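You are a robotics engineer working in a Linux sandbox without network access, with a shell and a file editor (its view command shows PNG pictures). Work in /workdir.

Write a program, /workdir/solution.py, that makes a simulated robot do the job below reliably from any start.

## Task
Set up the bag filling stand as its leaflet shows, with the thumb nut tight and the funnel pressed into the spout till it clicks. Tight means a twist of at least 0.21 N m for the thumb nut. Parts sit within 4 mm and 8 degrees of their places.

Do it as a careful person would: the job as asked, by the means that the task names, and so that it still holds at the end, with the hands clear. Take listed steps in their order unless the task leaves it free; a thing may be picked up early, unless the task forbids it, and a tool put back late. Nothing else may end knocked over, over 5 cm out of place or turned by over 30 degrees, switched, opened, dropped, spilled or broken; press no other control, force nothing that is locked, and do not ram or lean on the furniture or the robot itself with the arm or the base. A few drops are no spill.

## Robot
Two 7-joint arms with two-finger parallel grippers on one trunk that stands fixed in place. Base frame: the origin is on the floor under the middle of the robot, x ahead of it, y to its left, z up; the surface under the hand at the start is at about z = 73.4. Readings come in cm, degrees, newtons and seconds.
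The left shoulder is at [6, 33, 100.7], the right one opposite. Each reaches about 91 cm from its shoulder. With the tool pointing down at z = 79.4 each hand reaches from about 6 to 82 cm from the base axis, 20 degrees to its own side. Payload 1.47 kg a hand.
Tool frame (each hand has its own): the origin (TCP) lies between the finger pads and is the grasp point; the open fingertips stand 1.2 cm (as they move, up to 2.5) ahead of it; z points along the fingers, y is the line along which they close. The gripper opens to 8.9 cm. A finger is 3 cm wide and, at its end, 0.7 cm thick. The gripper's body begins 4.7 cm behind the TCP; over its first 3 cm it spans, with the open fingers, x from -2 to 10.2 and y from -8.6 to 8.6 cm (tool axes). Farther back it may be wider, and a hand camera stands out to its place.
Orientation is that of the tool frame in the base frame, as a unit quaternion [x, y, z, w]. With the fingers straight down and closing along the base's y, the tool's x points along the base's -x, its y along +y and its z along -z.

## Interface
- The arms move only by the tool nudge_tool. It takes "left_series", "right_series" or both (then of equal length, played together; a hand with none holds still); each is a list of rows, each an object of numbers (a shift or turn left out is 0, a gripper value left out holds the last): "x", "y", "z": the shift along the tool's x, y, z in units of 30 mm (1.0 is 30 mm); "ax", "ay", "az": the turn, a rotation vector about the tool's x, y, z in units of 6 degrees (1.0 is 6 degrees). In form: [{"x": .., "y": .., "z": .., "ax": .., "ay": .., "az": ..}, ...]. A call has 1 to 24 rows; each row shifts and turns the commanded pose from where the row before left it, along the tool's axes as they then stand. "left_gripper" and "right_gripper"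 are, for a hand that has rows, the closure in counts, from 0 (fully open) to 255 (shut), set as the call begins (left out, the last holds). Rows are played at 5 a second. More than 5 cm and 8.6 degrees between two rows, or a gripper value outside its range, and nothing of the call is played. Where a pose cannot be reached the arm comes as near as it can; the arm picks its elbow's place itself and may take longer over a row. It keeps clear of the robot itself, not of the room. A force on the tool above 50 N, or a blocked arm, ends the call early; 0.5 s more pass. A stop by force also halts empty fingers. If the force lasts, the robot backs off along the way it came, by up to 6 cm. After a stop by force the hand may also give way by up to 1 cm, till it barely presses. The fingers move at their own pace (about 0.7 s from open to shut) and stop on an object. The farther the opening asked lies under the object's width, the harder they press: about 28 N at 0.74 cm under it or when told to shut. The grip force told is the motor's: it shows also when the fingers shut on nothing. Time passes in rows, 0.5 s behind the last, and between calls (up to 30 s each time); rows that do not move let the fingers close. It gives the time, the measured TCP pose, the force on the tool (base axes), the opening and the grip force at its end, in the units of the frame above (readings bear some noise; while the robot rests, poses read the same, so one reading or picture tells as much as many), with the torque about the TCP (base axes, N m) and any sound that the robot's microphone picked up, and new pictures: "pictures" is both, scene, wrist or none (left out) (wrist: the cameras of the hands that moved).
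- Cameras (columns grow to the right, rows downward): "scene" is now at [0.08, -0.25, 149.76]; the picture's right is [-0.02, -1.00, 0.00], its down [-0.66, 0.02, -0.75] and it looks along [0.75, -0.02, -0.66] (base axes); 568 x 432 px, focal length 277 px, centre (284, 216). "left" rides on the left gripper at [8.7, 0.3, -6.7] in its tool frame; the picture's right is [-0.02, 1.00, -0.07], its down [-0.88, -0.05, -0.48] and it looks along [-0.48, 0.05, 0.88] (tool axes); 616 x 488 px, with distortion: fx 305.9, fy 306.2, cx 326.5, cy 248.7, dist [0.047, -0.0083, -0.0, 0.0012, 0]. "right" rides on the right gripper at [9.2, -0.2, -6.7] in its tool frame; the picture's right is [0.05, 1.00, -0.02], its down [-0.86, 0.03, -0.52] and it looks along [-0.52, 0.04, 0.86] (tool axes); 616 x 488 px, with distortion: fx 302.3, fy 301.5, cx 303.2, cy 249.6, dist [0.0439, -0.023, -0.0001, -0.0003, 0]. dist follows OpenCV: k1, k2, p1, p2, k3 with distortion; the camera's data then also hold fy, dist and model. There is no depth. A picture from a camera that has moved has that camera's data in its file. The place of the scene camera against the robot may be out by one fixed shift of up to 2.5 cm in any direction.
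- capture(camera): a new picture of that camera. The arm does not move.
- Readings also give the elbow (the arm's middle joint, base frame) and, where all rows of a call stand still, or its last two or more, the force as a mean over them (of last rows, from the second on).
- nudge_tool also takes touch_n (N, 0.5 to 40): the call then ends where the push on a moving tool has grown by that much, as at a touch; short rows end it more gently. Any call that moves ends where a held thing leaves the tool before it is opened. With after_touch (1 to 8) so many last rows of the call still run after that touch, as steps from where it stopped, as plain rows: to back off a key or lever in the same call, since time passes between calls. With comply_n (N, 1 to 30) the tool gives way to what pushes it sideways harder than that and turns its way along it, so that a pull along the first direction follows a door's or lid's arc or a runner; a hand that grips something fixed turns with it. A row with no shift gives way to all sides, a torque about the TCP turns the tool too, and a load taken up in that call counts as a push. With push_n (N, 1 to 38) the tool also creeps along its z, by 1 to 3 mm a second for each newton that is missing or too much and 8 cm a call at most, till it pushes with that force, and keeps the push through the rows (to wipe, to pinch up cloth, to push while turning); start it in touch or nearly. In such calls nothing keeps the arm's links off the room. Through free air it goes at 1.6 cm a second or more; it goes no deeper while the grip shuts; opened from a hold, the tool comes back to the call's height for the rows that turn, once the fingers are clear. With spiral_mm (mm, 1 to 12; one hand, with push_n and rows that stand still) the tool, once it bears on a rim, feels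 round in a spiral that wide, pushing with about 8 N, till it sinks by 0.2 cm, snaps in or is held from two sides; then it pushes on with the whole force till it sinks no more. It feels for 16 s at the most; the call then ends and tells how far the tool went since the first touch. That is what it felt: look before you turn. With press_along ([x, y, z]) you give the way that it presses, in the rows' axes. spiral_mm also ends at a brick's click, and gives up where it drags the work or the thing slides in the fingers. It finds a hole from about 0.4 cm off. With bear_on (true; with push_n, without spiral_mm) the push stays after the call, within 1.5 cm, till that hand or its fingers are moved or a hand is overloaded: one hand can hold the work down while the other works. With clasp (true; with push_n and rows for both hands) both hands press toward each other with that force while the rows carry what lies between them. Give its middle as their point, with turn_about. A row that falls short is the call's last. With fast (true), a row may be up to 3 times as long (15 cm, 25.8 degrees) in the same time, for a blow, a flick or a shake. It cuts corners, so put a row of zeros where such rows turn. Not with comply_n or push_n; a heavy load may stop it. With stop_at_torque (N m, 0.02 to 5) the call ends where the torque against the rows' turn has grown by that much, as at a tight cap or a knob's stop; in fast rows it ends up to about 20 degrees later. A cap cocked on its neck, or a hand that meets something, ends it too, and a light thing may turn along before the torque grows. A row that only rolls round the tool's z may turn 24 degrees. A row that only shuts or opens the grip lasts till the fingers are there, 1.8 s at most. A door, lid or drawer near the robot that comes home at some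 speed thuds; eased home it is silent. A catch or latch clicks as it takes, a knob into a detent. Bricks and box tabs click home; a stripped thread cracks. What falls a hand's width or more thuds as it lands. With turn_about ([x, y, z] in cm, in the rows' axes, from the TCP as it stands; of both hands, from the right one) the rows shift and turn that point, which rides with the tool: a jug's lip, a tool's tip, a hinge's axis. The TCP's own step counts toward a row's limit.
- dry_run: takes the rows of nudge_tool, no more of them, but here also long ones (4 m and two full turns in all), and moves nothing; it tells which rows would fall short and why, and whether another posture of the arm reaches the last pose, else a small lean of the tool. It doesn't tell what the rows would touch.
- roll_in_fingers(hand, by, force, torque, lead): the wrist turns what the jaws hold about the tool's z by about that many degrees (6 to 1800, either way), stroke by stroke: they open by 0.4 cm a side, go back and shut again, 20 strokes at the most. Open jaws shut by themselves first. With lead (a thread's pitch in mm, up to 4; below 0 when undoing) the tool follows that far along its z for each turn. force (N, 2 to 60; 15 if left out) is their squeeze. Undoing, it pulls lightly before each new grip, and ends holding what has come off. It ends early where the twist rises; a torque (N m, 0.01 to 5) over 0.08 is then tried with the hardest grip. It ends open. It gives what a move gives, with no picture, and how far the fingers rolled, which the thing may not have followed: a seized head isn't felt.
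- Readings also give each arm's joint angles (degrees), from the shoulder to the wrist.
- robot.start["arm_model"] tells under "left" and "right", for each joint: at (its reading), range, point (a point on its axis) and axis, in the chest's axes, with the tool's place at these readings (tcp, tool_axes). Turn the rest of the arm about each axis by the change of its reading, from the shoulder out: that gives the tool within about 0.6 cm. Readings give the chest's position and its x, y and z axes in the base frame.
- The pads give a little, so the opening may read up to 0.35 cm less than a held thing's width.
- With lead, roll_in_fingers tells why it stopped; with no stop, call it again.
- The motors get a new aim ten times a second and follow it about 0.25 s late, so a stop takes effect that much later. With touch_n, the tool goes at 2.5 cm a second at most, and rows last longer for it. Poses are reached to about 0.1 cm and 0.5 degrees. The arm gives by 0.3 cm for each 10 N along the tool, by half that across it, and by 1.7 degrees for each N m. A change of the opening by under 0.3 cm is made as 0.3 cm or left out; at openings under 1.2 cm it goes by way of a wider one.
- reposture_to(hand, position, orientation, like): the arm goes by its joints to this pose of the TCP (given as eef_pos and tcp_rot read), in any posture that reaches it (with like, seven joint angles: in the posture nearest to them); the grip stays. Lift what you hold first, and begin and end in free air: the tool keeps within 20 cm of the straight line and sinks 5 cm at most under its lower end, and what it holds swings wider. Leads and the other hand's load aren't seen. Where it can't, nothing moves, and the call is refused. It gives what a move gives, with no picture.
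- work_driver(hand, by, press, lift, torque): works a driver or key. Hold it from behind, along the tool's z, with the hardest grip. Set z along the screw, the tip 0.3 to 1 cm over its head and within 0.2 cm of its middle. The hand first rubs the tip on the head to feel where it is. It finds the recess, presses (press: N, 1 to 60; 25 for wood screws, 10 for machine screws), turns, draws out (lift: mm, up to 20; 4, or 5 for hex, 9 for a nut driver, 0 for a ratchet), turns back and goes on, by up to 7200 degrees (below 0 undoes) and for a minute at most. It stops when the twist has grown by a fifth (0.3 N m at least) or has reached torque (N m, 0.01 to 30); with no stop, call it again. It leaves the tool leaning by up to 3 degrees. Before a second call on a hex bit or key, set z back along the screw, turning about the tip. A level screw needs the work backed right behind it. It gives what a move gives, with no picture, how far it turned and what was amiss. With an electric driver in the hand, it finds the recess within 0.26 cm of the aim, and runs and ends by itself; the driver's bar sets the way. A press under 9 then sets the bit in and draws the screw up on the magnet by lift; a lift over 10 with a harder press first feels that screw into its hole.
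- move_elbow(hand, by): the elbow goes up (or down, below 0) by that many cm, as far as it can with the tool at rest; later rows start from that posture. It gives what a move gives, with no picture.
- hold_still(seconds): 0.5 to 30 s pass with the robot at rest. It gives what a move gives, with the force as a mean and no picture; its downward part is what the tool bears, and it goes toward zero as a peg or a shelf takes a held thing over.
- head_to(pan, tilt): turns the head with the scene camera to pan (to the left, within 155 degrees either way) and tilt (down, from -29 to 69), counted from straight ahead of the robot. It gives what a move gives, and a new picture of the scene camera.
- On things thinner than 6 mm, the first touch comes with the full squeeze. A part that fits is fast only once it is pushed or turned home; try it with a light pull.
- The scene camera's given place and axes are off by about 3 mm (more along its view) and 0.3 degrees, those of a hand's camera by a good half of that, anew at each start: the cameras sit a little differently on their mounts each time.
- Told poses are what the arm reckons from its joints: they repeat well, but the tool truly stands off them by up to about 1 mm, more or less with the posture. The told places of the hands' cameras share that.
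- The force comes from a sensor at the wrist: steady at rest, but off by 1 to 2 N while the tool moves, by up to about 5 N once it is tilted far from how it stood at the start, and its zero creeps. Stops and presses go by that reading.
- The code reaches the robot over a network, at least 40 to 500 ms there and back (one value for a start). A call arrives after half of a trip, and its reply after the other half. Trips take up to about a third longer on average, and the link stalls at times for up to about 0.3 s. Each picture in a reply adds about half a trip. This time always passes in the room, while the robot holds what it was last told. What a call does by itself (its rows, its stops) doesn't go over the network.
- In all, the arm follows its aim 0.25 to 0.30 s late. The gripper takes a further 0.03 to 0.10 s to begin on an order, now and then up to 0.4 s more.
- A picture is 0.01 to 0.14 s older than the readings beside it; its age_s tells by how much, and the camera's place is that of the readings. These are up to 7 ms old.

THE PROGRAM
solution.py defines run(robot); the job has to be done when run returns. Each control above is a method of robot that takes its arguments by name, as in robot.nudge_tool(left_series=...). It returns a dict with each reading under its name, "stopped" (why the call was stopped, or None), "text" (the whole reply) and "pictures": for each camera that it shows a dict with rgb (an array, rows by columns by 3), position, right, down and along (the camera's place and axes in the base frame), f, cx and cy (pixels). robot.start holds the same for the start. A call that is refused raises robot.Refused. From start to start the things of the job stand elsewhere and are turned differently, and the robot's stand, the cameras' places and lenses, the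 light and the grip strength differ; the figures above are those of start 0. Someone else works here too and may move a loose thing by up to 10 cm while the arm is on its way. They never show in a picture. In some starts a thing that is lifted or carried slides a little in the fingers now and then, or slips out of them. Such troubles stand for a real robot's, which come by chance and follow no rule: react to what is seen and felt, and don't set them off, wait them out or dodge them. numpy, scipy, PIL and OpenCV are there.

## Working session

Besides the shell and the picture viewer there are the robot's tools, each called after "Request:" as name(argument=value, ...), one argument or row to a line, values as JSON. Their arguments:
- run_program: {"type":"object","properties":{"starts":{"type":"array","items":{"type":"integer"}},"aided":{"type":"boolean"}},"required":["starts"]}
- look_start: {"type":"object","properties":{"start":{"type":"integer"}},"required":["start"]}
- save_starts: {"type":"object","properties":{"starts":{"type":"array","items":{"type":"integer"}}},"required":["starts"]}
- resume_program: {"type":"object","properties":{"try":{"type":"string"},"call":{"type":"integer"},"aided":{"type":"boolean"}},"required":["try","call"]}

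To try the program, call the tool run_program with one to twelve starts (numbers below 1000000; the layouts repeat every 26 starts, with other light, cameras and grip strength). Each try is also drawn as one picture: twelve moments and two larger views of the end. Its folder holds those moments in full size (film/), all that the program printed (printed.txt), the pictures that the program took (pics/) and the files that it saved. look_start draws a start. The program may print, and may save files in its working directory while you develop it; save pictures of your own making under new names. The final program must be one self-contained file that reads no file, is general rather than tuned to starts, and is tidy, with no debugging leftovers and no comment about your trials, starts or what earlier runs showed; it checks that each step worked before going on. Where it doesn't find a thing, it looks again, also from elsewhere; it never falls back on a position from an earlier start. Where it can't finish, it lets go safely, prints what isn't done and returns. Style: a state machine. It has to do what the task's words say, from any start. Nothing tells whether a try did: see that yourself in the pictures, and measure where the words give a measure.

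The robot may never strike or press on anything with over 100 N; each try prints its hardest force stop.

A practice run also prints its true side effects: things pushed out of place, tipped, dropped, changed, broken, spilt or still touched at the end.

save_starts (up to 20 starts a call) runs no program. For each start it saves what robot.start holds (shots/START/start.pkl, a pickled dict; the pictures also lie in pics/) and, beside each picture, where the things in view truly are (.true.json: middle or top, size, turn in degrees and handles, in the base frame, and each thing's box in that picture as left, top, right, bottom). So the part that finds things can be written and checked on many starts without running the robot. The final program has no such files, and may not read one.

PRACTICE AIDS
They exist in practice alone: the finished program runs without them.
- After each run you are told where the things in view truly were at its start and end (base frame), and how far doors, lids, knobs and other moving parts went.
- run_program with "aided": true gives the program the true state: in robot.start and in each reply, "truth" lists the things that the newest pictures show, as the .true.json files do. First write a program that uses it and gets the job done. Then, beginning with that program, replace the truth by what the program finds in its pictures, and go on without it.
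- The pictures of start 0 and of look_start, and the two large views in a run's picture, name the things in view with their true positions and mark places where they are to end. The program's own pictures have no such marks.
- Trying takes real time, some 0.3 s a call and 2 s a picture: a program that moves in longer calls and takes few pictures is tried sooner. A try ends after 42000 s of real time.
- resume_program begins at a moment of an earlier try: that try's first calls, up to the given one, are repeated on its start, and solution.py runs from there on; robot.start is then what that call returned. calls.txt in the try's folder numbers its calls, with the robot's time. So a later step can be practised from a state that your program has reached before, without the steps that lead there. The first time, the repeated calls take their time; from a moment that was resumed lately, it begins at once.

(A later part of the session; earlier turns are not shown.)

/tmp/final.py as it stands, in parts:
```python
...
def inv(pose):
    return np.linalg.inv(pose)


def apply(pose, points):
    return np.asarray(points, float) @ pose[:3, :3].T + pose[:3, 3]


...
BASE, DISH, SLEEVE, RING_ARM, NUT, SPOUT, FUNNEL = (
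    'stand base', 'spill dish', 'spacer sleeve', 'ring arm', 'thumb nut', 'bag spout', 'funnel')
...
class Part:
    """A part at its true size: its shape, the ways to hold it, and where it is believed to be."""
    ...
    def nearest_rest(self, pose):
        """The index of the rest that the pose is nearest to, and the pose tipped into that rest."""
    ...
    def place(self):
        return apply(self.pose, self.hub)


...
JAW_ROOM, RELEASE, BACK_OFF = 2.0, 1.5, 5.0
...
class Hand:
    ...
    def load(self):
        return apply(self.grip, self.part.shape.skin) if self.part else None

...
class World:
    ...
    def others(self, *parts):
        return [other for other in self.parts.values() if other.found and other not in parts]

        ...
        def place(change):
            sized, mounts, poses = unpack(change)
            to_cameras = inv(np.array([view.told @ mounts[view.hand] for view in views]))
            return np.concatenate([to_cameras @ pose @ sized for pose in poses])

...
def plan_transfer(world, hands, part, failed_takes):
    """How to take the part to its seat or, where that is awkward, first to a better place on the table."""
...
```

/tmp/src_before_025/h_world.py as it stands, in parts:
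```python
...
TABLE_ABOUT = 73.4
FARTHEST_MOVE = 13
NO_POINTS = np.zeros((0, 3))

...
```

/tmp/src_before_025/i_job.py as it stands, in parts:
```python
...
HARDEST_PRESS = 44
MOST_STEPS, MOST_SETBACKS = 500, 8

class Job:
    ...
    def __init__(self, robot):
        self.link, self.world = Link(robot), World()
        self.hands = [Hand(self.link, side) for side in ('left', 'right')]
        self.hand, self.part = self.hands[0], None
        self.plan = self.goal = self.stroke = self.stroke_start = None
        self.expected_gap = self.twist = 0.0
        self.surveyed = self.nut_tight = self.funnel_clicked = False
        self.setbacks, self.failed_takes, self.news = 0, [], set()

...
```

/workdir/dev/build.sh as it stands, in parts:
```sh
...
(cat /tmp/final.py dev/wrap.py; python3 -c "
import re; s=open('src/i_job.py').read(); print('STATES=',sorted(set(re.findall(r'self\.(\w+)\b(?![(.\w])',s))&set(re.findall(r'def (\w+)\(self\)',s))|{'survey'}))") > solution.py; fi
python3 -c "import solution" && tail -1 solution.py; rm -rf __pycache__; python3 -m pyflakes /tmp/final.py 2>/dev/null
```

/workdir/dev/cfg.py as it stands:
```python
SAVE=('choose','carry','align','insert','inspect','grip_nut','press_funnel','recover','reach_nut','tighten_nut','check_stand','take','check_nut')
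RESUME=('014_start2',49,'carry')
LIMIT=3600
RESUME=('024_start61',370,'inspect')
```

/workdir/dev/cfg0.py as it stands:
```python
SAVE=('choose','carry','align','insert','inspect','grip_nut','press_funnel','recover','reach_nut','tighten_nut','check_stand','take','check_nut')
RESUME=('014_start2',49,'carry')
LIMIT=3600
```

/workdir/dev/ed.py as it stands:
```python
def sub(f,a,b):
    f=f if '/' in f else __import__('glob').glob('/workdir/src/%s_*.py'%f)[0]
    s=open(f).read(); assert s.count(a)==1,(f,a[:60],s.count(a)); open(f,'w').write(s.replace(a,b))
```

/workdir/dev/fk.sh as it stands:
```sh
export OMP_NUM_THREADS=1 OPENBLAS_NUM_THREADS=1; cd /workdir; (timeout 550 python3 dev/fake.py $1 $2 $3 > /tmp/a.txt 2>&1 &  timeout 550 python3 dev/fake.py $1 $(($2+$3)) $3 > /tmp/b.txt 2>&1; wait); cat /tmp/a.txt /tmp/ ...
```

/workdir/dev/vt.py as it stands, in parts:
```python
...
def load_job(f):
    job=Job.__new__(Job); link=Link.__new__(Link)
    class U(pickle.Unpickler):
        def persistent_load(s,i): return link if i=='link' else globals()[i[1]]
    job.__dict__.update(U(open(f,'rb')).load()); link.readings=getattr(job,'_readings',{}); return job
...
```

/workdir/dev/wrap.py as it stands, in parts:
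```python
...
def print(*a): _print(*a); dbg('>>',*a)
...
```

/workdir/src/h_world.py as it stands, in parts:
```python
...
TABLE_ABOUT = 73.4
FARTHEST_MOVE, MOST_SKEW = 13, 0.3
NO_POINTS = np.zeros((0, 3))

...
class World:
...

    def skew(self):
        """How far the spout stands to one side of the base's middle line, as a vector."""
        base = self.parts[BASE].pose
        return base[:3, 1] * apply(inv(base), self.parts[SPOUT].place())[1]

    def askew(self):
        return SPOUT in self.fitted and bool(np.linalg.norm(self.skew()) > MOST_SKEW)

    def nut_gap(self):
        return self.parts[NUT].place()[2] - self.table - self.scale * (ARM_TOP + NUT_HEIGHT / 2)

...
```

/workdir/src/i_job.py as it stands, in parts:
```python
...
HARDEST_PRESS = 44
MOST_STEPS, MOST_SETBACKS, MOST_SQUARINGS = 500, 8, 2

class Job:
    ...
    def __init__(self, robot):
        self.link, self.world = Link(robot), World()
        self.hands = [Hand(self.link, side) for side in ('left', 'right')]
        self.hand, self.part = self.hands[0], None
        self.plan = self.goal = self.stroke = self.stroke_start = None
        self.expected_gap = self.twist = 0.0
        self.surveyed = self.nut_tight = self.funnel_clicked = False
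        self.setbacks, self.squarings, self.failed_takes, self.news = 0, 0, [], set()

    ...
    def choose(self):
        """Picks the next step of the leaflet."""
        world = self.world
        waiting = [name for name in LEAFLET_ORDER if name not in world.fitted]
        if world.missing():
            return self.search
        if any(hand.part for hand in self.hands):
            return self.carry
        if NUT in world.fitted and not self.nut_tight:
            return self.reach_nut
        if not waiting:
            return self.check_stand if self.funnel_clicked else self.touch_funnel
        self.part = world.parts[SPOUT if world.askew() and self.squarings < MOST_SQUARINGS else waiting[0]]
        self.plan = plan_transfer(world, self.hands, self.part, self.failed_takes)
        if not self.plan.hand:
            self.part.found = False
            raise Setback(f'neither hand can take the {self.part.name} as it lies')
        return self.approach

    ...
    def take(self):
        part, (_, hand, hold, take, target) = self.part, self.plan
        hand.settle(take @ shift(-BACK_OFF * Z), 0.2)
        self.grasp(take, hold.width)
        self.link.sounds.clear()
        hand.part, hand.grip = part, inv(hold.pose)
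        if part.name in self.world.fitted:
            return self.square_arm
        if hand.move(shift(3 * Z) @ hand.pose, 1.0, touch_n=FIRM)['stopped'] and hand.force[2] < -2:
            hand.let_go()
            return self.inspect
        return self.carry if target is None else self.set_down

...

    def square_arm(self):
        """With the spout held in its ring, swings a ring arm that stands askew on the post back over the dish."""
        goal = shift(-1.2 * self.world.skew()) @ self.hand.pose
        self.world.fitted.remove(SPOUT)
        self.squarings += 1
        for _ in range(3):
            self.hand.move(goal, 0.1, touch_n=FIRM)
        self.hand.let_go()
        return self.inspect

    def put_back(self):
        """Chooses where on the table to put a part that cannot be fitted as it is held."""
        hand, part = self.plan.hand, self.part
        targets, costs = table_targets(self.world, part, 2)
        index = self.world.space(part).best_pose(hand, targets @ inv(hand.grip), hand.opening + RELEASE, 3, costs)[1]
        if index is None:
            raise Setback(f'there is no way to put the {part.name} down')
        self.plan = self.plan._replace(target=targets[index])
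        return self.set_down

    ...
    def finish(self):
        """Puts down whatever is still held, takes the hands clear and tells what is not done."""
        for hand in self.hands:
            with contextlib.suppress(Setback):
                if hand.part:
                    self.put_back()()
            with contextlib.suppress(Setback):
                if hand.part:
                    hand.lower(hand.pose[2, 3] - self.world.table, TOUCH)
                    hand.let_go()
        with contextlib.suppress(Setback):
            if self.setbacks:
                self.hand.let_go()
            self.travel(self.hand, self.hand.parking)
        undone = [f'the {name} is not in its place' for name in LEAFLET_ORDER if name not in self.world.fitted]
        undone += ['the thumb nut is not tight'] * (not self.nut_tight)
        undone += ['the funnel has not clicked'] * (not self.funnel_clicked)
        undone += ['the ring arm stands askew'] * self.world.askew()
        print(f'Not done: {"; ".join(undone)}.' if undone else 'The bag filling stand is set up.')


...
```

```bash
cd /workdir && cat > /tmp/e.py <<'E'
exec(open('dev/ed.py').read())
s=open('src/i_job.py').read(); a=s.index('    def square_arm'); b=s.index('    def put_back'); open('src/i_job.py','w').write(s[:a]+s[b:])
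s=open('src/h_world.py').read(); a=s.index('    def skew'); b=s.index('    def nut_gap'); open('src/h_world.py','w').write(s[:a]+s[b:])
sub('i',"SPOUT if world.askew() and self.squarings < MOST_SQUARINGS else waiting[0]","waiting[0]")
sub('i',"MOST_STEPS, MOST_SETBACKS, MOST_SQUARINGS = 500, 8, 2","MOST_STEPS, MOST_SETBACKS = 500, 8")
sub('i',"self.setbacks, self.squarings, self.failed_takes, self.news = 0, 0, [], set()","self.setbacks, self.failed_takes, self.news = 0, [], set()")
sub('i',"""        if part.name in self.world.fitted:
            return self.square_arm
""","")
sub('i',"        undone += ['the ring arm stands askew'] * self.world.askew()\n","")
sub('h',"FARTHEST_MOVE, MOST_SKEW = 13, 0.3\n","FARTHEST_MOVE = 13\n")
E
python3 /tmp/e.py; cp dev/cfg0.py dev/cfg.py; sh dev/build.sh; pgrep -f t_mc; sleep 200; grep -v "rel base" /tmp/mc1.txt | sort | head -40; grep "rel base" /tmp/mc1.txt | sort -k2,4 | cut -c1-130 | head -50
```

```text
STATES= ['align', 'approach', 'carry', 'check_nut', 'check_stand', 'choose', 'grip_nut', 'insert', 'inspect', 'press_funnel', 'put_back', 'reach_nut', 'recover', 'search', 'set_down', 'survey', 'swing_back', 'take', 'tighten_nut', 'touch_funnel', 'turn_nut']
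7915
bag spout 0 [184, 0, 0]
bag spout 1 [123, 21, 0]
bag spout 2 [0, 179, 0]
funnel 0 [185, 0, 0]
funnel 1 [115, 2, 0]
funnel 2 [0, 89, 0]
ring arm 0 [213, 66, 1]
ring arm 1 [0, 298, 36]
spacer sleeve 0 [259, 0, 0]
spacer sleeve 1 [122, 2, 10]
spill dish 0 [235, 0, 0]
spill dish 1 [0, 222, 19]
thumb nut 0 [198, 1, 15]
thumb nut 1 [177, 0, 35]
022_start30 ring arm 0 rel base [-12.38  -9.82] at [58.76  4.52] axis [0. 0. 1.] gap 0.8
020_start10 ring arm 1 rel base [-20.79  -9.66] at [ 49.68 -13.55] axis [-0.9   0.43  0.  ] gap 4.4
020_start10 ring arm 1 rel base [-22.29  -6.2 ] at [48.72 -9.9 ] axis [-0.74  0.67  0.  ] gap 2.1
020_start11 ring arm 1 rel base [ 5.38 11.33] at [75.79 -0.27] axis [-0.84 -0.55  0.  ] gap 3.7
020_start11 ring arm 1 rel base [7.41 3.08] at [79.86 -7.73] axis [0.97 0.26 0.  ] gap 0.9
020_start12 ring arm 1 rel base [ 0.8  24.07] at [61.67 11.61] axis [0.32 0.95 0.  ] gap 0.9
020_start12 ring arm 1 rel base [9.74 5.65] at [78.94  0.61] axis [-0.51  0.86  0.  ] gap 1.2
020_start8 ring arm 1 rel base [ -1.12 -14.79] at [79.71  5.62] axis [-0.97 -0.24  0.  ] gap 2.6
020_start8 ring arm 1 rel base [ -3.62 -10.84] at [75.78  8.14] axis [ 0.35 -0.94  0.  ] gap 1.0
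020_start8 ring arm 1 rel base [ 4.08 -3.27] at [79.37 18.26] axis [0.93 0.37 0.  ] gap 0.7
020_start8 ring arm 1 rel base [ 4.22 -2.1 ] at [78.98 19.37] axis [-0.88 -0.48  0.  ] gap 0.8
020_start8 ring arm 1 rel base [ 6.24 -0.31] at [80.   21.93] axis [0.88 0.48 0.  ] gap 1.7
020_start8 ring arm 1 rel base [7.94 4.06] at [79.65 26.53] axis [ 0.99 -0.14  0.  ] gap 1.0
020_start9 ring arm 1 rel base [-1.11 12.63] at [ 77.13 -13.4 ] axis [-0.87 -0.49  0.  ] gap 1.7
020_start9 ring arm 1 rel base [-1.47 11.73] at [ 76.54 -14.17] axis [-0.65 -0.76  0.  ] gap 1.6
020_start9 ring arm 1 rel base [-4.48 15.06] at [ 74.55 -10.14] axis [-0.98 -0.21  0.  ] gap 3.1
021_start29 ring arm 1 rel base [7.93 0.12] at [75.48  6.71] axis [-0.97  0.25  0.  ] gap 3.8
021_start30 ring arm 1 rel base [-30.37  -4.73] at [41.07 10.67] axis [ 0.43 -0.9   0.  ] gap 4.0
021_start31 ring arm 1 rel base [-17.86   1.76] at [55.91 15.29] axis [-0.96 -0.28  0.  ] gap 1.3
021_start33 ring arm 1 rel base [ 5.35 -6.36] at [78.81 -7.89] axis [-0.99 -0.16  0.  ] gap 2.1
021_start33 ring arm 1 rel base [-16.23  -8.34] at [ 63.26 -22.99] axis [ 0.27 -0.96  0.  ] gap 2.5
021_start33 ring arm 1 rel base [-19.83  -3.77] at [ 57.59 -21.69] axis [-0.96  0.29  0.  ] gap 1.6
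021_start34 ring arm 1 rel base [ -1.19 -14.23] at [79.6   6.11] axis [-0.72  0.7   0.  ] gap 2.0
021_start34 ring arm 1 rel base [-17.58 -12.21] at [64.02  0.62] axis [-0.83 -0.56  0.  ] gap 0.7
021_start35 ring arm 1 rel base [-1.36 11.78] at [ 75.86 -13.15] axis [-0.58 -0.82  0.  ] gap 2.3
021_start6 ring arm 1 rel base [-7.47 24.62] at [79.59  0.42] axis [ 0.97 -0.24  0.  ] gap 4.7
022_start30 ring arm 1 rel base [-18.98  -2.74] at [52.54 11.94] axis [-0.97 -0.23  0.  ] gap 0.6
022_start30 ring arm 1 rel base [-27.32   0.24] at [44.38 15.37] axis [-0.64  0.77  0.  ] gap 6.1
022_start32 ring arm 1 rel base [-14.38  18.71] at [70.73 -0.13] axis [ 0.93 -0.37  0.  ] gap 5.7
022_start32 ring arm 1 rel base [-16.35  26.54] at [73.98  7.27] axis [-0.07 -1.    0.  ] gap 12.0
022_start32 ring arm 1 rel base [-2.57 24.13] at [83.37 -3.1 ] axis [ 0.52 -0.86  0.  ] gap 1.9
022_start37 ring arm 1 rel base [4.07 2.93] at [76.65 -8.8 ] axis [0.93 0.36 0.  ] gap 0.7
022_start38 ring arm 1 rel base [-4.5  18.08] at [60.43  3.69] axis [0.06 1.   0.  ] gap 2.9
022_start52 ring arm 1 rel base [4.26 0.37] at [72.53 -9.34] axis [-0.9   0.43  0.  ] gap 1.0
022_start56 ring arm 1 rel base [-15.18  -0.08] at [56.6  14.41] axis [-1.    0.05  0.  ] gap 1.1
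022_start56 ring arm 1 rel base [-20.36   1.37] at [51.49 16.12] axis [0.31 0.95 0.  ] gap 1.5
022_start56 ring arm 1 rel base [-23.42   1.28] at [48.43 16.17] axis [-0.45 -0.89  0.  ] gap 4.1
020_start11 spacer sleeve 1 rel base [-0.07 19.93] at [68.36  6.64] axis [ 0.45 -0.89  0.  ] gap 3.3
020_start7 spacer sleeve 1 rel base [ 3.21 -9.81] at [ 79.22 -11.84] axis [-0.31  0.95  0.  ] gap 0.9
020_start8 spacer sleeve 1 rel base [ 1.97 15.26] at [69.35 34.06] axis [0.99 0.17 0.  ] gap 1.9
020_start8 spacer sleeve 1 rel base [-3.08 14.83] at [65.   31.46] axis [-1.   -0.04  0.  ] gap 2.0
021_start27 spacer sleeve 1 rel base [-5.47 13.6 ] at [66.31  1.14] axis [ 0.66 -0.75  0.  ] gap 1.4
021_start31 spacer sleeve 1 rel base [5.05 6.93] at [79.4  16.45] axis [ 0.1 -1.   0. ] gap 0.8
021_start35 spacer sleeve 1 rel base [ 1.01 18.2 ] at [79.57 -7.39] axis [0.19 0.98 0.  ] gap 4.4
022_start32 spacer sleeve 1 rel base [-15.87  12.71] at [65.96 -3.9 ] axis [-0.89 -0.46  0.  ] gap 2.8
022_start38 spacer sleeve 1 rel base [ 2.03 17.47] at [66.22  6.52] axis [-0.51  0.86  0.  ] gap 2.5
022_start53 spacer sleeve 1 rel base [-7.58 12.57] at [64.18  0.45] axis [-0.76  0.64  0.  ] gap 1.4
020_start10 spill dish 1 rel base [ 1.52 12.31] at [75.14  4.79] axis [ 0. -0. -1.] gap 1.8
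020_start10 spill dish 1 rel base [ 3.56 11.97] at [77.09  4.11] axis [ 0. -0. -1.] gap 1.5
020_start6 spill dish 1 rel base [ 2.44 31.93] at [92.   0.1] axis [ 0.  0. -1.] gap 2.9
```

```bash
cd /workdir && cat > /tmp/t1.py <<'E'
exec(open('/workdir/dev/vt.py').read())
res=collections.Counter()
for f,name,pose in pickle.load(open('/tmp/bad1.pkl','rb')):
    job=load_job(f); w=job.world; JAW_ROOM=0.8; p=Part(name,w.scale); p.found=True; p.pose=pose; w.parts[name]=p
    r=p.nearest_rest(pose)[0]; rel=apply(inv(w.parts[BASE].pose),p.place())[:2]
    if plan_transfer(w,job.hands,p,[]).hand: k='narrow'
    else:
        for o in w.others(p):
            if o.name not in w.fitted: o.found=False
        if plan_transfer(w,job.hands,p,[]).hand: k='loose'
        else:
            w.clutter=np.array([[200.,0,0]])
            k='clutter' if plan_transfer(w,job.hands,p,[]).hand else 'stand/reach'
    res[name,int(r),k]+=1
    if name==NUT and r==0: print(k,rel,p.place()[:2])
for k in sorted(res): print(k,res[k])
E
timeout 560 python3 /tmp/t1.py
```

```text
loose [-2.75 -8.73] [64.11 -1.22]
stand/reach [4.59 7.84] [ 79.09 -20.3 ]
loose [-10.42 -10.41] [ 69.07 -20.92]
loose [-8.18 -8.49] [58.72 -0.53]
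clutter [6.99 2.44] [ 77.61 -26.09]
narrow [ 4.31 -6.91] [75.78  6.64]
stand/reach [ 4.55 -3.33] [ 75.38 -16.15]
clutter [5.12 2.1 ] [ 75.93 -25.22]
narrow [-9.08 -8.5 ] [57.87 -0.48]
narrow [-3.16 -9.21] [63.66 -1.67]
narrow [-10.55   8.29] [50.44  1.72]
clutter [7.36 4.2 ] [ 79.07 -24.87]
narrow [8.44 0.73] [76.75 -0.4 ]
loose [-6.97 -8.6 ] [ 65.77 -32.23]
narrow [5.17 2.66] [ 76.31 -24.8 ]
('ring arm', 0, 'narrow') 1
('ring arm', 1, 'loose') 11
('ring arm', 1, 'narrow') 3
('ring arm', 1, 'stand/reach') 22
('spacer sleeve', 1, 'clutter') 1
('spacer sleeve', 1, 'loose') 7
('spacer sleeve', 1, 'stand/reach') 2
('spill dish', 1, 'loose') 10
('spill dish', 1, 'stand/reach') 9
('thumb nut', 0, 'clutter') 3
('thumb nut', 0, 'loose') 4
('thumb nut', 0, 'narrow') 6
('thumb nut', 0, 'stand/reach') 2
('thumb nut', 1, 'clutter') 4
('thumb nut', 1, 'loose') 15
('thumb nut', 1, 'narrow') 5
('thumb nut', 1, 'stand/reach') 11
```

```bash
cd /workdir && sh dev/fk.sh n 0 3 2>&1 | tail -8 | cut -c1-200; df -h /workdir | tail -1; du -sh runs
```

```text
n ok 6 of 6
/dev/vda        252G  8.9G   73G  11% /
7.5G	runs
```

Request:
run_program(
  starts=[63,64,78,79,80,81,83,84,85,86],
  aided=true,
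)

```text
start 63: the program ran to its end; ended at 637 s after 371 calls; force stops 0; side effects: none; picture: runs/027_start63/film.png
truly, at the start (base frame, cm): 
truly, at the end (base frame, cm): spill dish middle [65.8, -14.7, 76.4], turned 115.0 degrees; spacer sleeve middle [73.6, -12.7, 81.6], turned -146.0 degrees; ring arm middle [69.2, -13.8, 88.9], turned -76.0 degrees; bag spout middle [65.8, -14.6, 88.0], turned 174.0 degrees; thumb nut middle [73.5, -12.6, 90.4], turned 124.0 degrees; filling funnel middle [65.8, -14.6, 93.7], turned -55.0 degrees; burnt bar middle [47.6, -60.5, 75.7], turned -128.0 degrees; bar rest middle [47.6, -60.5, 74.5], turned -128.0 degrees; sealer press arm middle [57.7, -83.3, 99.5], turned to 100.0 degrees (shut 0.0, open 100.0); new bar middle [62.7, -63.7, 80.8], turned -104.0 degrees; terminal nut middle [60.2, -73.4, 82.0], turned -104.0 degrees; terminal nut middle [65.1, -54.1, 82.0], turned -104.0 degrees; bag sealer middle [61.5, -67.1, 79.7], turned -104.0 degrees; scrap tray middle [46.2, -82.6, 75.0], turned -98.0 degrees
truly, parts that move: sealer press arm turns from 0 (shut) to 100 (open) degrees: 100 at the start, 100 to 100 on the way, 100 at the end
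The stand base is found.
The spill dish is in its place.
The spacer sleeve is in its place.
The ring arm is in its place.
The thumb nut is in its place.
The thumb nut is tight at 0.34 N m.
The bag spout is in its place.
The funnel is in its place.
The funnel has clicked into the spout.
The bag filling stand is set up.

start 64: the program ran to its end; ended at 820 s after 425 calls; force stops 0; side effects: none; picture: runs/027_start64/film.png
truly, at the start (base frame, cm): spill dish middle [76.4, 3.4, 75.0], turned -14.0 degrees; spacer sleeve middle [64.7, -2.0, 80.1], turned -107.0 degrees; ring arm middle [52.4, 2.2, 74.6], turned -104.0 degrees; bag spout middle [58.4, 9.2, 76.9], turned 177.0 degrees; thumb nut middle [49.4, -7.0, 74.5], turned -105.0 degrees; filling funnel middle [44.5, -24.0, 77.6], turned -168.0 degrees; funnel rest middle [62.7, -33.5, 75.2], turned -85.0 degrees; burnt bar middle [47.0, -47.4, 75.5], turned -102.0 degrees; bar rest middle [47.0, -47.4, 74.4], turned -102.0 degrees; terminal nut middle [60.5, -51.1, 81.9], turned -101.0 degrees; filling stand base middle [69.1, -12.2, 82.1], turned -58.0 degrees; new bar middle [58.6, -60.9, 80.7], turned -101.0 degrees
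truly, at the end (base frame, cm): spill dish middle [67.2, -12.8, 76.3], turned -19.0 degrees; spacer sleeve middle [73.9, -9.2, 81.3], turned -107.0 degrees; ring arm middle [70.1, -11.3, 88.4], turned -61.0 degrees; bag spout middle [67.1, -12.9, 87.5], turned 179.0 degrees; thumb nut middle [73.9, -9.1, 89.8], turned -92.0 degrees; filling funnel middle [67.1, -12.9, 93.0], turned 158.0 degrees; sealer press arm middle [54.8, -80.6, 99.3], turned to 100.0 degrees (shut 0.0, open 100.0); burnt bar middle [47.0, -47.4, 75.5], turned -102.0 degrees; bar rest middle [47.0, -47.4, 74.4], turned -102.0 degrees; new bar middle [58.6, -60.9, 80.7], turned -101.0 degrees; terminal nut middle [56.7, -70.6, 81.9], turned -101.0 degrees; terminal nut middle [60.5, -51.1, 81.9], turned -101.0 degrees; bag sealer middle [57.6, -64.3, 79.6], turned -101.0 degrees; scrap tray middle [45.1, -79.3, 74.9], turned -99.0 degrees
truly, parts that move: sealer press arm turns from 0 (shut) to 100 (open) degrees: 100 at the start, 100 to 100 on the way, 100 at the end
The stand base is found.
Setback: the spill dish has slipped out of the fingers.
The spill dish is in its place.
The spacer sleeve is in its place.
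The ring arm is in its place.
The thumb nut is in its place.
The thumb nut is tight at 0.36 N m.
The bag spout is in its place.
The funnel is in its place.
The funnel has clicked into the spout.
The bag filling stand is set up.

start 78: the program ran to its end; ended at 545 s after 271 calls; force stops 0; side effects: none; picture: runs/027_start78/film.png
truly, at the start (base frame, cm): spill dish middle [65.5, 15.8, 74.7], turned 63.0 degrees; spacer sleeve middle [69.5, 5.2, 79.9], turned -119.0 degrees; ring arm middle [53.0, 7.8, 74.2], turned 168.0 degrees; bag spout middle [52.0, -21.5, 76.6], turned 6.0 degrees; thumb nut middle [49.9, -12.7, 74.1], turned 109.0 degrees; filling funnel middle [70.2, -33.0, 77.2], turned -30.0 degrees; filling stand base middle [63.4, -5.7, 81.9], turned -114.0 degrees; burnt bar middle [55.8, -45.4, 75.1], turned -117.0 degrees; bar rest middle [55.8, -45.4, 74.0], turned -117.0 degrees; funnel rest middle [73.2, -27.3, 74.8], turned -81.0 degrees
truly, at the end (base frame, cm): spill dish middle [61.3, -4.8, 75.9], turned 55.0 degrees; spacer sleeve middle [68.3, -8.1, 81.1], turned -82.0 degrees; ring arm middle [64.3, -6.3, 88.3], turned -115.0 degrees; bag spout middle [61.2, -4.9, 87.4], turned -34.0 degrees; thumb nut middle [68.4, -8.1, 89.8], turned -86.0 degrees; filling funnel middle [61.2, -4.9, 93.1], turned -26.0 degrees; burnt bar middle [55.8, -45.4, 75.1], turned -117.0 degrees; bar rest middle [55.8, -45.4, 74.0], turned -117.0 degrees; scrap tray middle [59.5, -73.4, 74.5], turned -75.0 degrees
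The stand base is found.
The spill dish is in its place.
The spacer sleeve is in its place.
The ring arm is in its place.
The thumb nut is in its place.
The thumb nut is tight at 0.34 N m.
The bag spout is in its place.
The funnel is in its place.
The funnel has clicked into the spout.
The bag filling stand is set up.

start 79: the program ran to its end; ended at 590 s after 316 calls; force stops 0; side effects: none; picture: runs/027_start79/film.png
truly, at the start (base frame, cm): spill dish middle [73.3, 7.0, 74.6], turned -69.0 degrees; spacer sleeve middle [65.1, -2.7, 79.9], turned -89.0 degrees; ring arm middle [47.3, -10.4, 74.1], turned -76.0 degrees; bag spout middle [60.2, 8.6, 76.5], turned 0.0 degrees; thumb nut middle [50.0, 1.2, 74.1], turned -86.0 degrees; filling funnel middle [58.9, -34.1, 76.5], turned -13.0 degrees; funnel rest middle [64.6, -25.8, 74.8], turned -97.0 degrees; filling stand base middle [65.5, -12.3, 81.9], turned -93.0 degrees; burnt bar middle [45.4, -48.2, 74.9], turned -47.0 degrees; bar rest middle [45.4, -48.2, 73.9], turned -47.0 degrees
truly, at the end (base frame, cm): spill dish middle [63.1, -12.3, 75.8], turned -107.0 degrees; spacer sleeve middle [71.2, -12.7, 81.1], turned -109.0 degrees; ring arm middle [66.6, -12.5, 88.4], turned -94.0 degrees; bag spout middle [63.1, -12.3, 87.5], turned -17.0 degrees; thumb nut middle [71.1, -12.7, 89.9], turned 144.0 degrees; filling funnel middle [63.1, -12.3, 93.2], turned 110.0 degrees; burnt bar middle [45.4, -48.2, 74.9], turned -47.0 degrees; bar rest middle [45.4, -48.2, 73.9], turned -47.0 degrees; new bar middle [61.6, -66.3, 80.2], turned -97.0 degrees; sealer press arm middle [59.2, -86.4, 99.0], turned to 100.0 degrees (shut 0.0, open 100.0); terminal nut middle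 [60.5, -76.2, 81.5], turned -97.0 degrees; scrap tray middle [49.1, -79.5, 74.4], turned -93.0 degrees; bag sealer middle [60.9, -69.8, 79.1], turned -97.0 degrees
truly, parts that move: sealer press arm turns from 0 (shut) to 100 (open) degrees: 100 at the start, 100 to 100 on the way, 100 at the end
The stand base is found.
The spill dish is in its place.
The spacer sleeve is in its place.
The ring arm is in its place.
The thumb nut is in its place.
The thumb nut is tight at 0.35 N m.
The bag spout is in its place.
The funnel is in its place.
The funnel has clicked into the spout.
The bag filling stand is set up.

start 80: the program ran to its end; ended at 538 s after 295 calls; force stops 0; side effects: none; picture: runs/027_start80/film.png
truly, at the start (base frame, cm): spill dish middle [66.8, 24.8, 73.5], turned 57.0 degrees; spacer sleeve middle [68.8, 9.1, 78.7], turned -110.0 degrees; ring arm middle [43.9, 24.1, 73.0], turned 81.0 degrees; bag spout middle [53.3, 8.2, 75.4], turned 65.0 degrees; thumb nut middle [42.3, -13.4, 73.0], turned -16.0 degrees; filling funnel middle [38.0, -6.0, 76.1], turned -175.0 degrees; filling stand base middle [59.5, -1.6, 80.7], turned -51.0 degrees; funnel rest middle [68.3, -20.2, 73.7], turned -123.0 degrees; burnt bar middle [49.3, -36.2, 73.9], turned -81.0 degrees; bar rest middle [49.3, -36.2, 72.8], turned -81.0 degrees; terminal nut middle [61.2, -40.5, 80.8], turned -88.0 degrees
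truly, at the end (base frame, cm): spill dish middle [57.7, -3.0, 74.7], turned 80.0 degrees; spacer sleeve middle [63.8, 2.0, 79.9], turned -84.0 degrees; ring arm middle [60.4, -0.9, 87.1], turned -51.0 degrees; bag spout middle [57.7, -3.0, 86.2], turned -31.0 degrees; thumb nut middle [63.8, 2.0, 88.6], turned 67.0 degrees; filling funnel middle [57.7, -3.0, 91.9], turned 162.0 degrees; sealer press arm middle [62.0, -72.2, 99.1], turned to 100.0 degrees (shut 0.0, open 100.0); terminal nut middle [61.7, -61.4, 80.8], turned -88.0 degrees; scrap tray middle [45.9, -72.4, 73.3], turned -59.0 degrees; new bar middle [61.5, -50.9, 79.5], turned -89.0 degrees; terminal nut middle [61.2, -40.5, 80.8], turned -88.0 degrees; bag sealer middle [61.3, -54.7, 78.3], turned -89.0 degrees; burnt bar middle [49.3, -36.2, 73.9], turned -81.0 degrees; bar rest middle [49.3, -36.2, 72.8], turned -81.0 degrees
truly, parts that move: sealer press arm turns from 0 (shut) to 100 (open) degrees: 100 at the start, 100 to 100 on the way, 100 at the end
The stand base is found.
The spill dish is in its place.
The spacer sleeve is in its place.
The ring arm is in its place.
The thumb nut is in its place.
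The thumb nut is tight at 0.33 N m.
The bag spout is in its place.
The funnel is in its place.
The funnel has clicked into the spout.
The bag filling stand is set up.

start 81: the program ran to its end; ended at 657 s after 346 calls; force stops 0; side effects: none; picture: runs/027_start81/film.png
truly, at the start (base frame, cm): spill dish middle [70.6, 23.4, 74.5], turned 179.0 degrees; spacer sleeve middle [53.5, 20.1, 79.7], turned -108.0 degrees; ring arm middle [66.1, 36.8, 74.0], turned 137.0 degrees; bag spout middle [44.8, -0.5, 76.4], turned -52.0 degrees; thumb nut middle [49.6, -10.0, 74.0], turned 30.0 degrees; filling funnel middle [61.4, -10.6, 76.4], turned 102.0 degrees; funnel rest middle [67.7, -18.1, 74.7], turned -12.0 degrees; filling stand base middle [62.0, 7.6, 81.8], turned -95.0 degrees; burnt bar middle [54.2, -37.7, 74.9], turned -119.0 degrees; terminal nut middle [66.9, -40.0, 81.1], turned -85.0 degrees; bar rest middle [54.2, -37.7, 73.8], turned -119.0 degrees; filling stand leaflet middle [91.3, 3.4, 85.7], turned -89.0 degrees
truly, at the end (base frame, cm): spill dish middle [59.7, 7.8, 75.7], turned 120.0 degrees; spacer sleeve middle [67.5, 7.2, 81.0], turned -73.0 degrees; ring arm middle [63.1, 7.5, 88.2], turned -95.0 degrees; bag spout middle [59.6, 7.8, 87.3], turned -28.0 degrees; thumb nut middle [67.6, 7.2, 89.7], turned 166.0 degrees; filling funnel middle [59.6, 7.8, 93.0], turned 92.0 degrees; sealer press arm middle [69.4, -69.3, 98.1], turned to 100.0 degrees (shut 0.0, open 100.0); scrap tray middle [55.7, -65.1, 74.3], turned -92.0 degrees; burnt bar middle [54.2, -37.7, 74.9], turned -119.0 degrees; bar rest middle [54.2, -37.7, 73.8], turned -119.0 degrees; terminal nut middle [68.6, -59.4, 81.1],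 turned -85.0 degrees; new bar middle [67.7, -49.7, 79.9], turned -85.0 degrees; terminal nut middle [66.9, -40.0, 81.1], turned -85.0 degrees; bag sealer middle [67.7, -53.2, 78.9], turned -85.0 degrees
truly, parts that move: sealer press arm turns from 0 (shut) to 100 (open) degrees: 100 at the start, 100 to 100 on the way, 100 at the end
The stand base is found.
Setback: the spill dish has slipped out of the fingers.
Setback: the spill dish has slipped out of the fingers.
The spill dish is in its place.
Setback: reposture_to was refused: it found no way there; nothing moved.
The spacer sleeve is in its place.
Setback: the ring arm has slipped out of the fingers.
The ring arm is in its place.
The thumb nut is in its place.
The thumb nut is tight at 0.35 N m.
The bag spout is in its place.
The funnel is in its place.
The funnel has clicked into the spout.
The bag filling stand is set up.

start 83: the program ran to its end; ended at 641 s after 415 calls; force stops 0; side effects: none; picture: runs/027_start83/film.png
truly, at the start (base frame, cm): spill dish middle [62.8, 36.5, 74.7], turned 37.0 degrees; spacer sleeve middle [54.1, 24.9, 79.8], turned -111.0 degrees; ring arm middle [50.2, 34.1, 74.2], turned -157.0 degrees; bag spout middle [53.3, 10.7, 76.5], turned 160.0 degrees; thumb nut middle [65.4, 28.8, 74.1], turned 147.0 degrees; filling funnel middle [57.7, -3.7, 77.2], turned -72.0 degrees; burnt bar middle [56.1, -20.2, 75.1], turned -127.0 degrees; bar rest middle [56.1, -20.2, 74.0], turned -127.0 degrees; filling stand base middle [67.8, 11.4, 81.8], turned -100.0 degrees; funnel rest middle [69.9, -5.3, 74.8], turned -126.0 degrees; terminal nut middle [67.2, -24.5, 81.8], turned -75.0 degrees
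truly, at the end (base frame, cm): spill dish middle [65.8, 11.9, 75.9], turned 13.0 degrees; spacer sleeve middle [73.5, 10.6, 81.0], turned 6.0 degrees; ring arm middle [69.0, 11.3, 88.1], turned -100.0 degrees; bag spout middle [65.7, 12.0, 87.2], turned -166.0 degrees; filling funnel middle [65.7, 12.0, 92.8], turned -69.0 degrees; scrap tray middle [61.6, -54.0, 74.5], turned -84.0 degrees; sealer press arm middle [75.4, -54.5, 99.8], turned to 100.0 degrees (shut 0.0, open 100.0)
truly, parts that move: sealer press arm turns from 0 (shut) to 100 (open) degrees: 100 at the start, 100 to 100 on the way, 100 at the end
The stand base is found.
The spill dish is in its place.
Setback: the spacer sleeve has slipped out of the fingers.
The spacer sleeve is in its place.
Setback: the ring arm has slipped out of the fingers.
The ring arm is in its place.
The thumb nut is in its place.
The thumb nut is tight at 0.35 N m.
The bag spout is in its place.
The funnel is in its place.
The funnel has clicked into the spout.
The bag filling stand is set up.

start 84: the program ran to its end; ended at 729 s after 367 calls; force stops 0; side effects: none; picture: runs/027_start84/film.png
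truly, at the start (base frame, cm): spill dish middle [80.1, 4.1, 73.5], turned -70.0 degrees; spacer sleeve middle [67.1, -6.8, 78.7], turned -83.0 degrees; ring arm middle [63.1, 7.6, 73.0], turned 169.0 degrees; bag spout middle [55.4, -31.0, 75.4], turned -57.0 degrees; thumb nut middle [74.9, -33.8, 72.9], turned -145.0 degrees; filling funnel middle [50.3, -12.4, 76.1], turned -158.0 degrees; funnel rest middle [64.1, -37.5, 73.7], turned -75.0 degrees; filling stand base middle [66.1, -20.3, 80.8], turned -127.0 degrees; burnt bar middle [50.1, -55.2, 73.8], turned -65.0 degrees; bar rest middle [50.1, -55.2, 72.8], turned -65.0 degrees; terminal nut middle [64.0, -63.4, 79.8], turned -101.0 degrees
truly, at the end (base frame, cm): spill dish middle [64.7, -19.9, 74.7], turned -111.0 degrees; spacer sleeve middle [70.9, -25.0, 80.0], turned -63.0 degrees; ring arm middle [67.4, -22.1, 87.2], turned -131.0 degrees; bag spout middle [64.7, -19.8, 86.4], turned -39.0 degrees; filling funnel middle [64.7, -19.8, 92.0], turned 149.0 degrees; burnt bar middle [50.1, -55.2, 73.8], turned -65.0 degrees; bar rest middle [50.1, -55.2, 72.8], turned -65.0 degrees; terminal nut middle [64.0, -63.4, 79.8], turned -101.0 degrees; new bar middle [62.2, -72.5, 78.6], turned -101.0 degrees; terminal nut middle [60.4, -81.6, 79.8], turned -101.0 degrees; scrap tray middle [44.7, -85.3, 73.3], turned -82.0 degrees; bag sealer middle [61.3, -75.7, 77.6], turned -101.0 degrees
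truly, parts that move: sealer press arm turns from 0 (shut) to 100 (open) degrees: 100 at the start, 100 to 100 on the way, 100 at the end
The stand base is found.
The spill dish is in its place.
The spacer sleeve is in its place.
Setback: the ring arm does not go home.
The ring arm is in its place.
The thumb nut is in its place.
The thumb nut is tight at 0.33 N m.
Setback: the bag spout has slipped out of the fingers.
The bag spout is in its place.
Setback: the funnel has slipped out of the fingers.
The funnel is in its place.
The funnel has clicked into the spout.
The bag filling stand is set up.

start 85: the program ran to its end; ended at 632 s after 347 calls; force stops 0; side effects: none; picture: runs/027_start85/film.png
truly, at the start (base frame, cm): spill dish middle [63.9, 15.3, 73.8], turned -14.0 degrees; spacer sleeve middle [52.0, -4.9, 79.0], turned -125.0 degrees; ring arm middle [49.5, -22.5, 73.4], turned 173.0 degrees; bag spout middle [71.6, 5.0, 75.7], turned -80.0 degrees; thumb nut middle [45.5, -10.8, 73.3], turned -26.0 degrees; filling funnel middle [67.4, -28.5, 76.4], turned 11.0 degrees; filling stand base middle [66.3, -9.7, 81.0], turned -51.0 degrees; burnt bar middle [52.7, -44.1, 74.4], turned -125.0 degrees; bar rest middle [52.7, -44.1, 73.2], turned -125.0 degrees
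truly, at the end (base frame, cm): spill dish middle [64.5, -10.9, 75.1], turned -49.0 degrees; spacer sleeve middle [70.8, -6.1, 80.2], turned -115.0 degrees; ring arm middle [67.2, -8.9, 87.4], turned -52.0 degrees; bag spout middle [64.5, -11.0, 86.5], turned -91.0 degrees; thumb nut middle [70.7, -6.1, 88.8], turned 160.0 degrees; filling funnel middle [64.5, -11.0, 92.1], turned 19.0 degrees; burnt bar middle [52.7, -44.1, 74.4], turned -125.0 degrees; bar rest middle [52.7, -44.1, 73.2], turned -125.0 degrees; terminal nut middle [66.0, -49.0, 81.4], turned -90.0 degrees; new bar middle [66.0, -59.7, 80.0], turned -90.0 degrees; sealer press arm middle [66.0, -81.5, 100.2], turned to 100.0 degrees (shut 0.0, open 100.0); terminal nut middle [66.0, -70.4, 81.4], turned -90.0 degrees; bag sealer middle [65.7, -63.6, 78.8], turned -90.0 degrees; scrap tray middle [52.5, -80.7, 73.7], turned -83.0 degrees
truly, parts that move: sealer press arm turns from 0 (shut) to 100 (open) degrees: 100 at the start, 100 to 100 on the way, 100 at the end
The stand base is found.
The spill dish is in its place.
The spacer sleeve is in its place.
The ring arm is in its place.
The thumb nut is in its place.
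The thumb nut is tight at 0.35 N m.
The bag spout is in its place.
The funnel is in its place.
The funnel has clicked into the spout.
The bag filling stand is set up.

start 86: the program ran to its end; ended at 638 s after 366 calls; force stops 0; side effects: none; picture: runs/027_start86/film.png
truly, at the start (base frame, cm): spill dish middle [70.2, 34.3, 74.1], turned 27.0 degrees; spacer sleeve middle [64.2, 26.4, 79.5], turned -58.0 degrees; ring arm middle [57.3, 9.5, 73.6], turned 38.0 degrees; bag spout middle [59.7, 36.3, 76.1], turned -51.0 degrees; thumb nut middle [42.0, 17.5, 73.6], turned 139.0 degrees; filling funnel middle [72.4, -4.2, 76.8], turned 34.0 degrees; burnt bar middle [58.3, -23.0, 74.5], turned -73.0 degrees; funnel rest middle [69.3, 1.2, 74.3], turned -116.0 degrees; bar rest middle [58.3, -23.0, 73.4], turned -73.0 degrees; filling stand base middle [69.2, 16.9, 81.6], turned -64.0 degrees; terminal nut middle [78.1, -22.9, 81.0], turned -83.0 degrees
truly, at the end (base frame, cm): spill dish middle [67.0, 16.2, 75.4], turned 111.0 degrees; spacer sleeve middle [74.4, 19.7, 80.7], turned -21.0 degrees; ring arm middle [70.2, 17.8, 88.2], turned -66.0 degrees; bag spout middle [67.0, 16.4, 87.3], turned -28.0 degrees; thumb nut middle [74.5, 19.7, 89.7], turned -44.0 degrees; filling funnel middle [67.0, 16.4, 93.1], turned 71.0 degrees; scrap tray middle [64.8, -56.3, 73.9], turned -30.0 degrees
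truly, parts that move: sealer press arm turns from 0 (shut) to 100 (open) degrees: 100 at the start, 100 to 100 on the way, 100 at the end
The stand base is found.
The spill dish is in its place.
The spacer sleeve is in its place.
Setback: the ring arm has slipped out of the fingers.
The ring arm is in its place.
The thumb nut is in its place.
The thumb nut is tight at 0.37 N m.
The bag spout is in its place.
The funnel is in its place.
The funnel has clicked into the spout.
The bag filling stand is set up.
```

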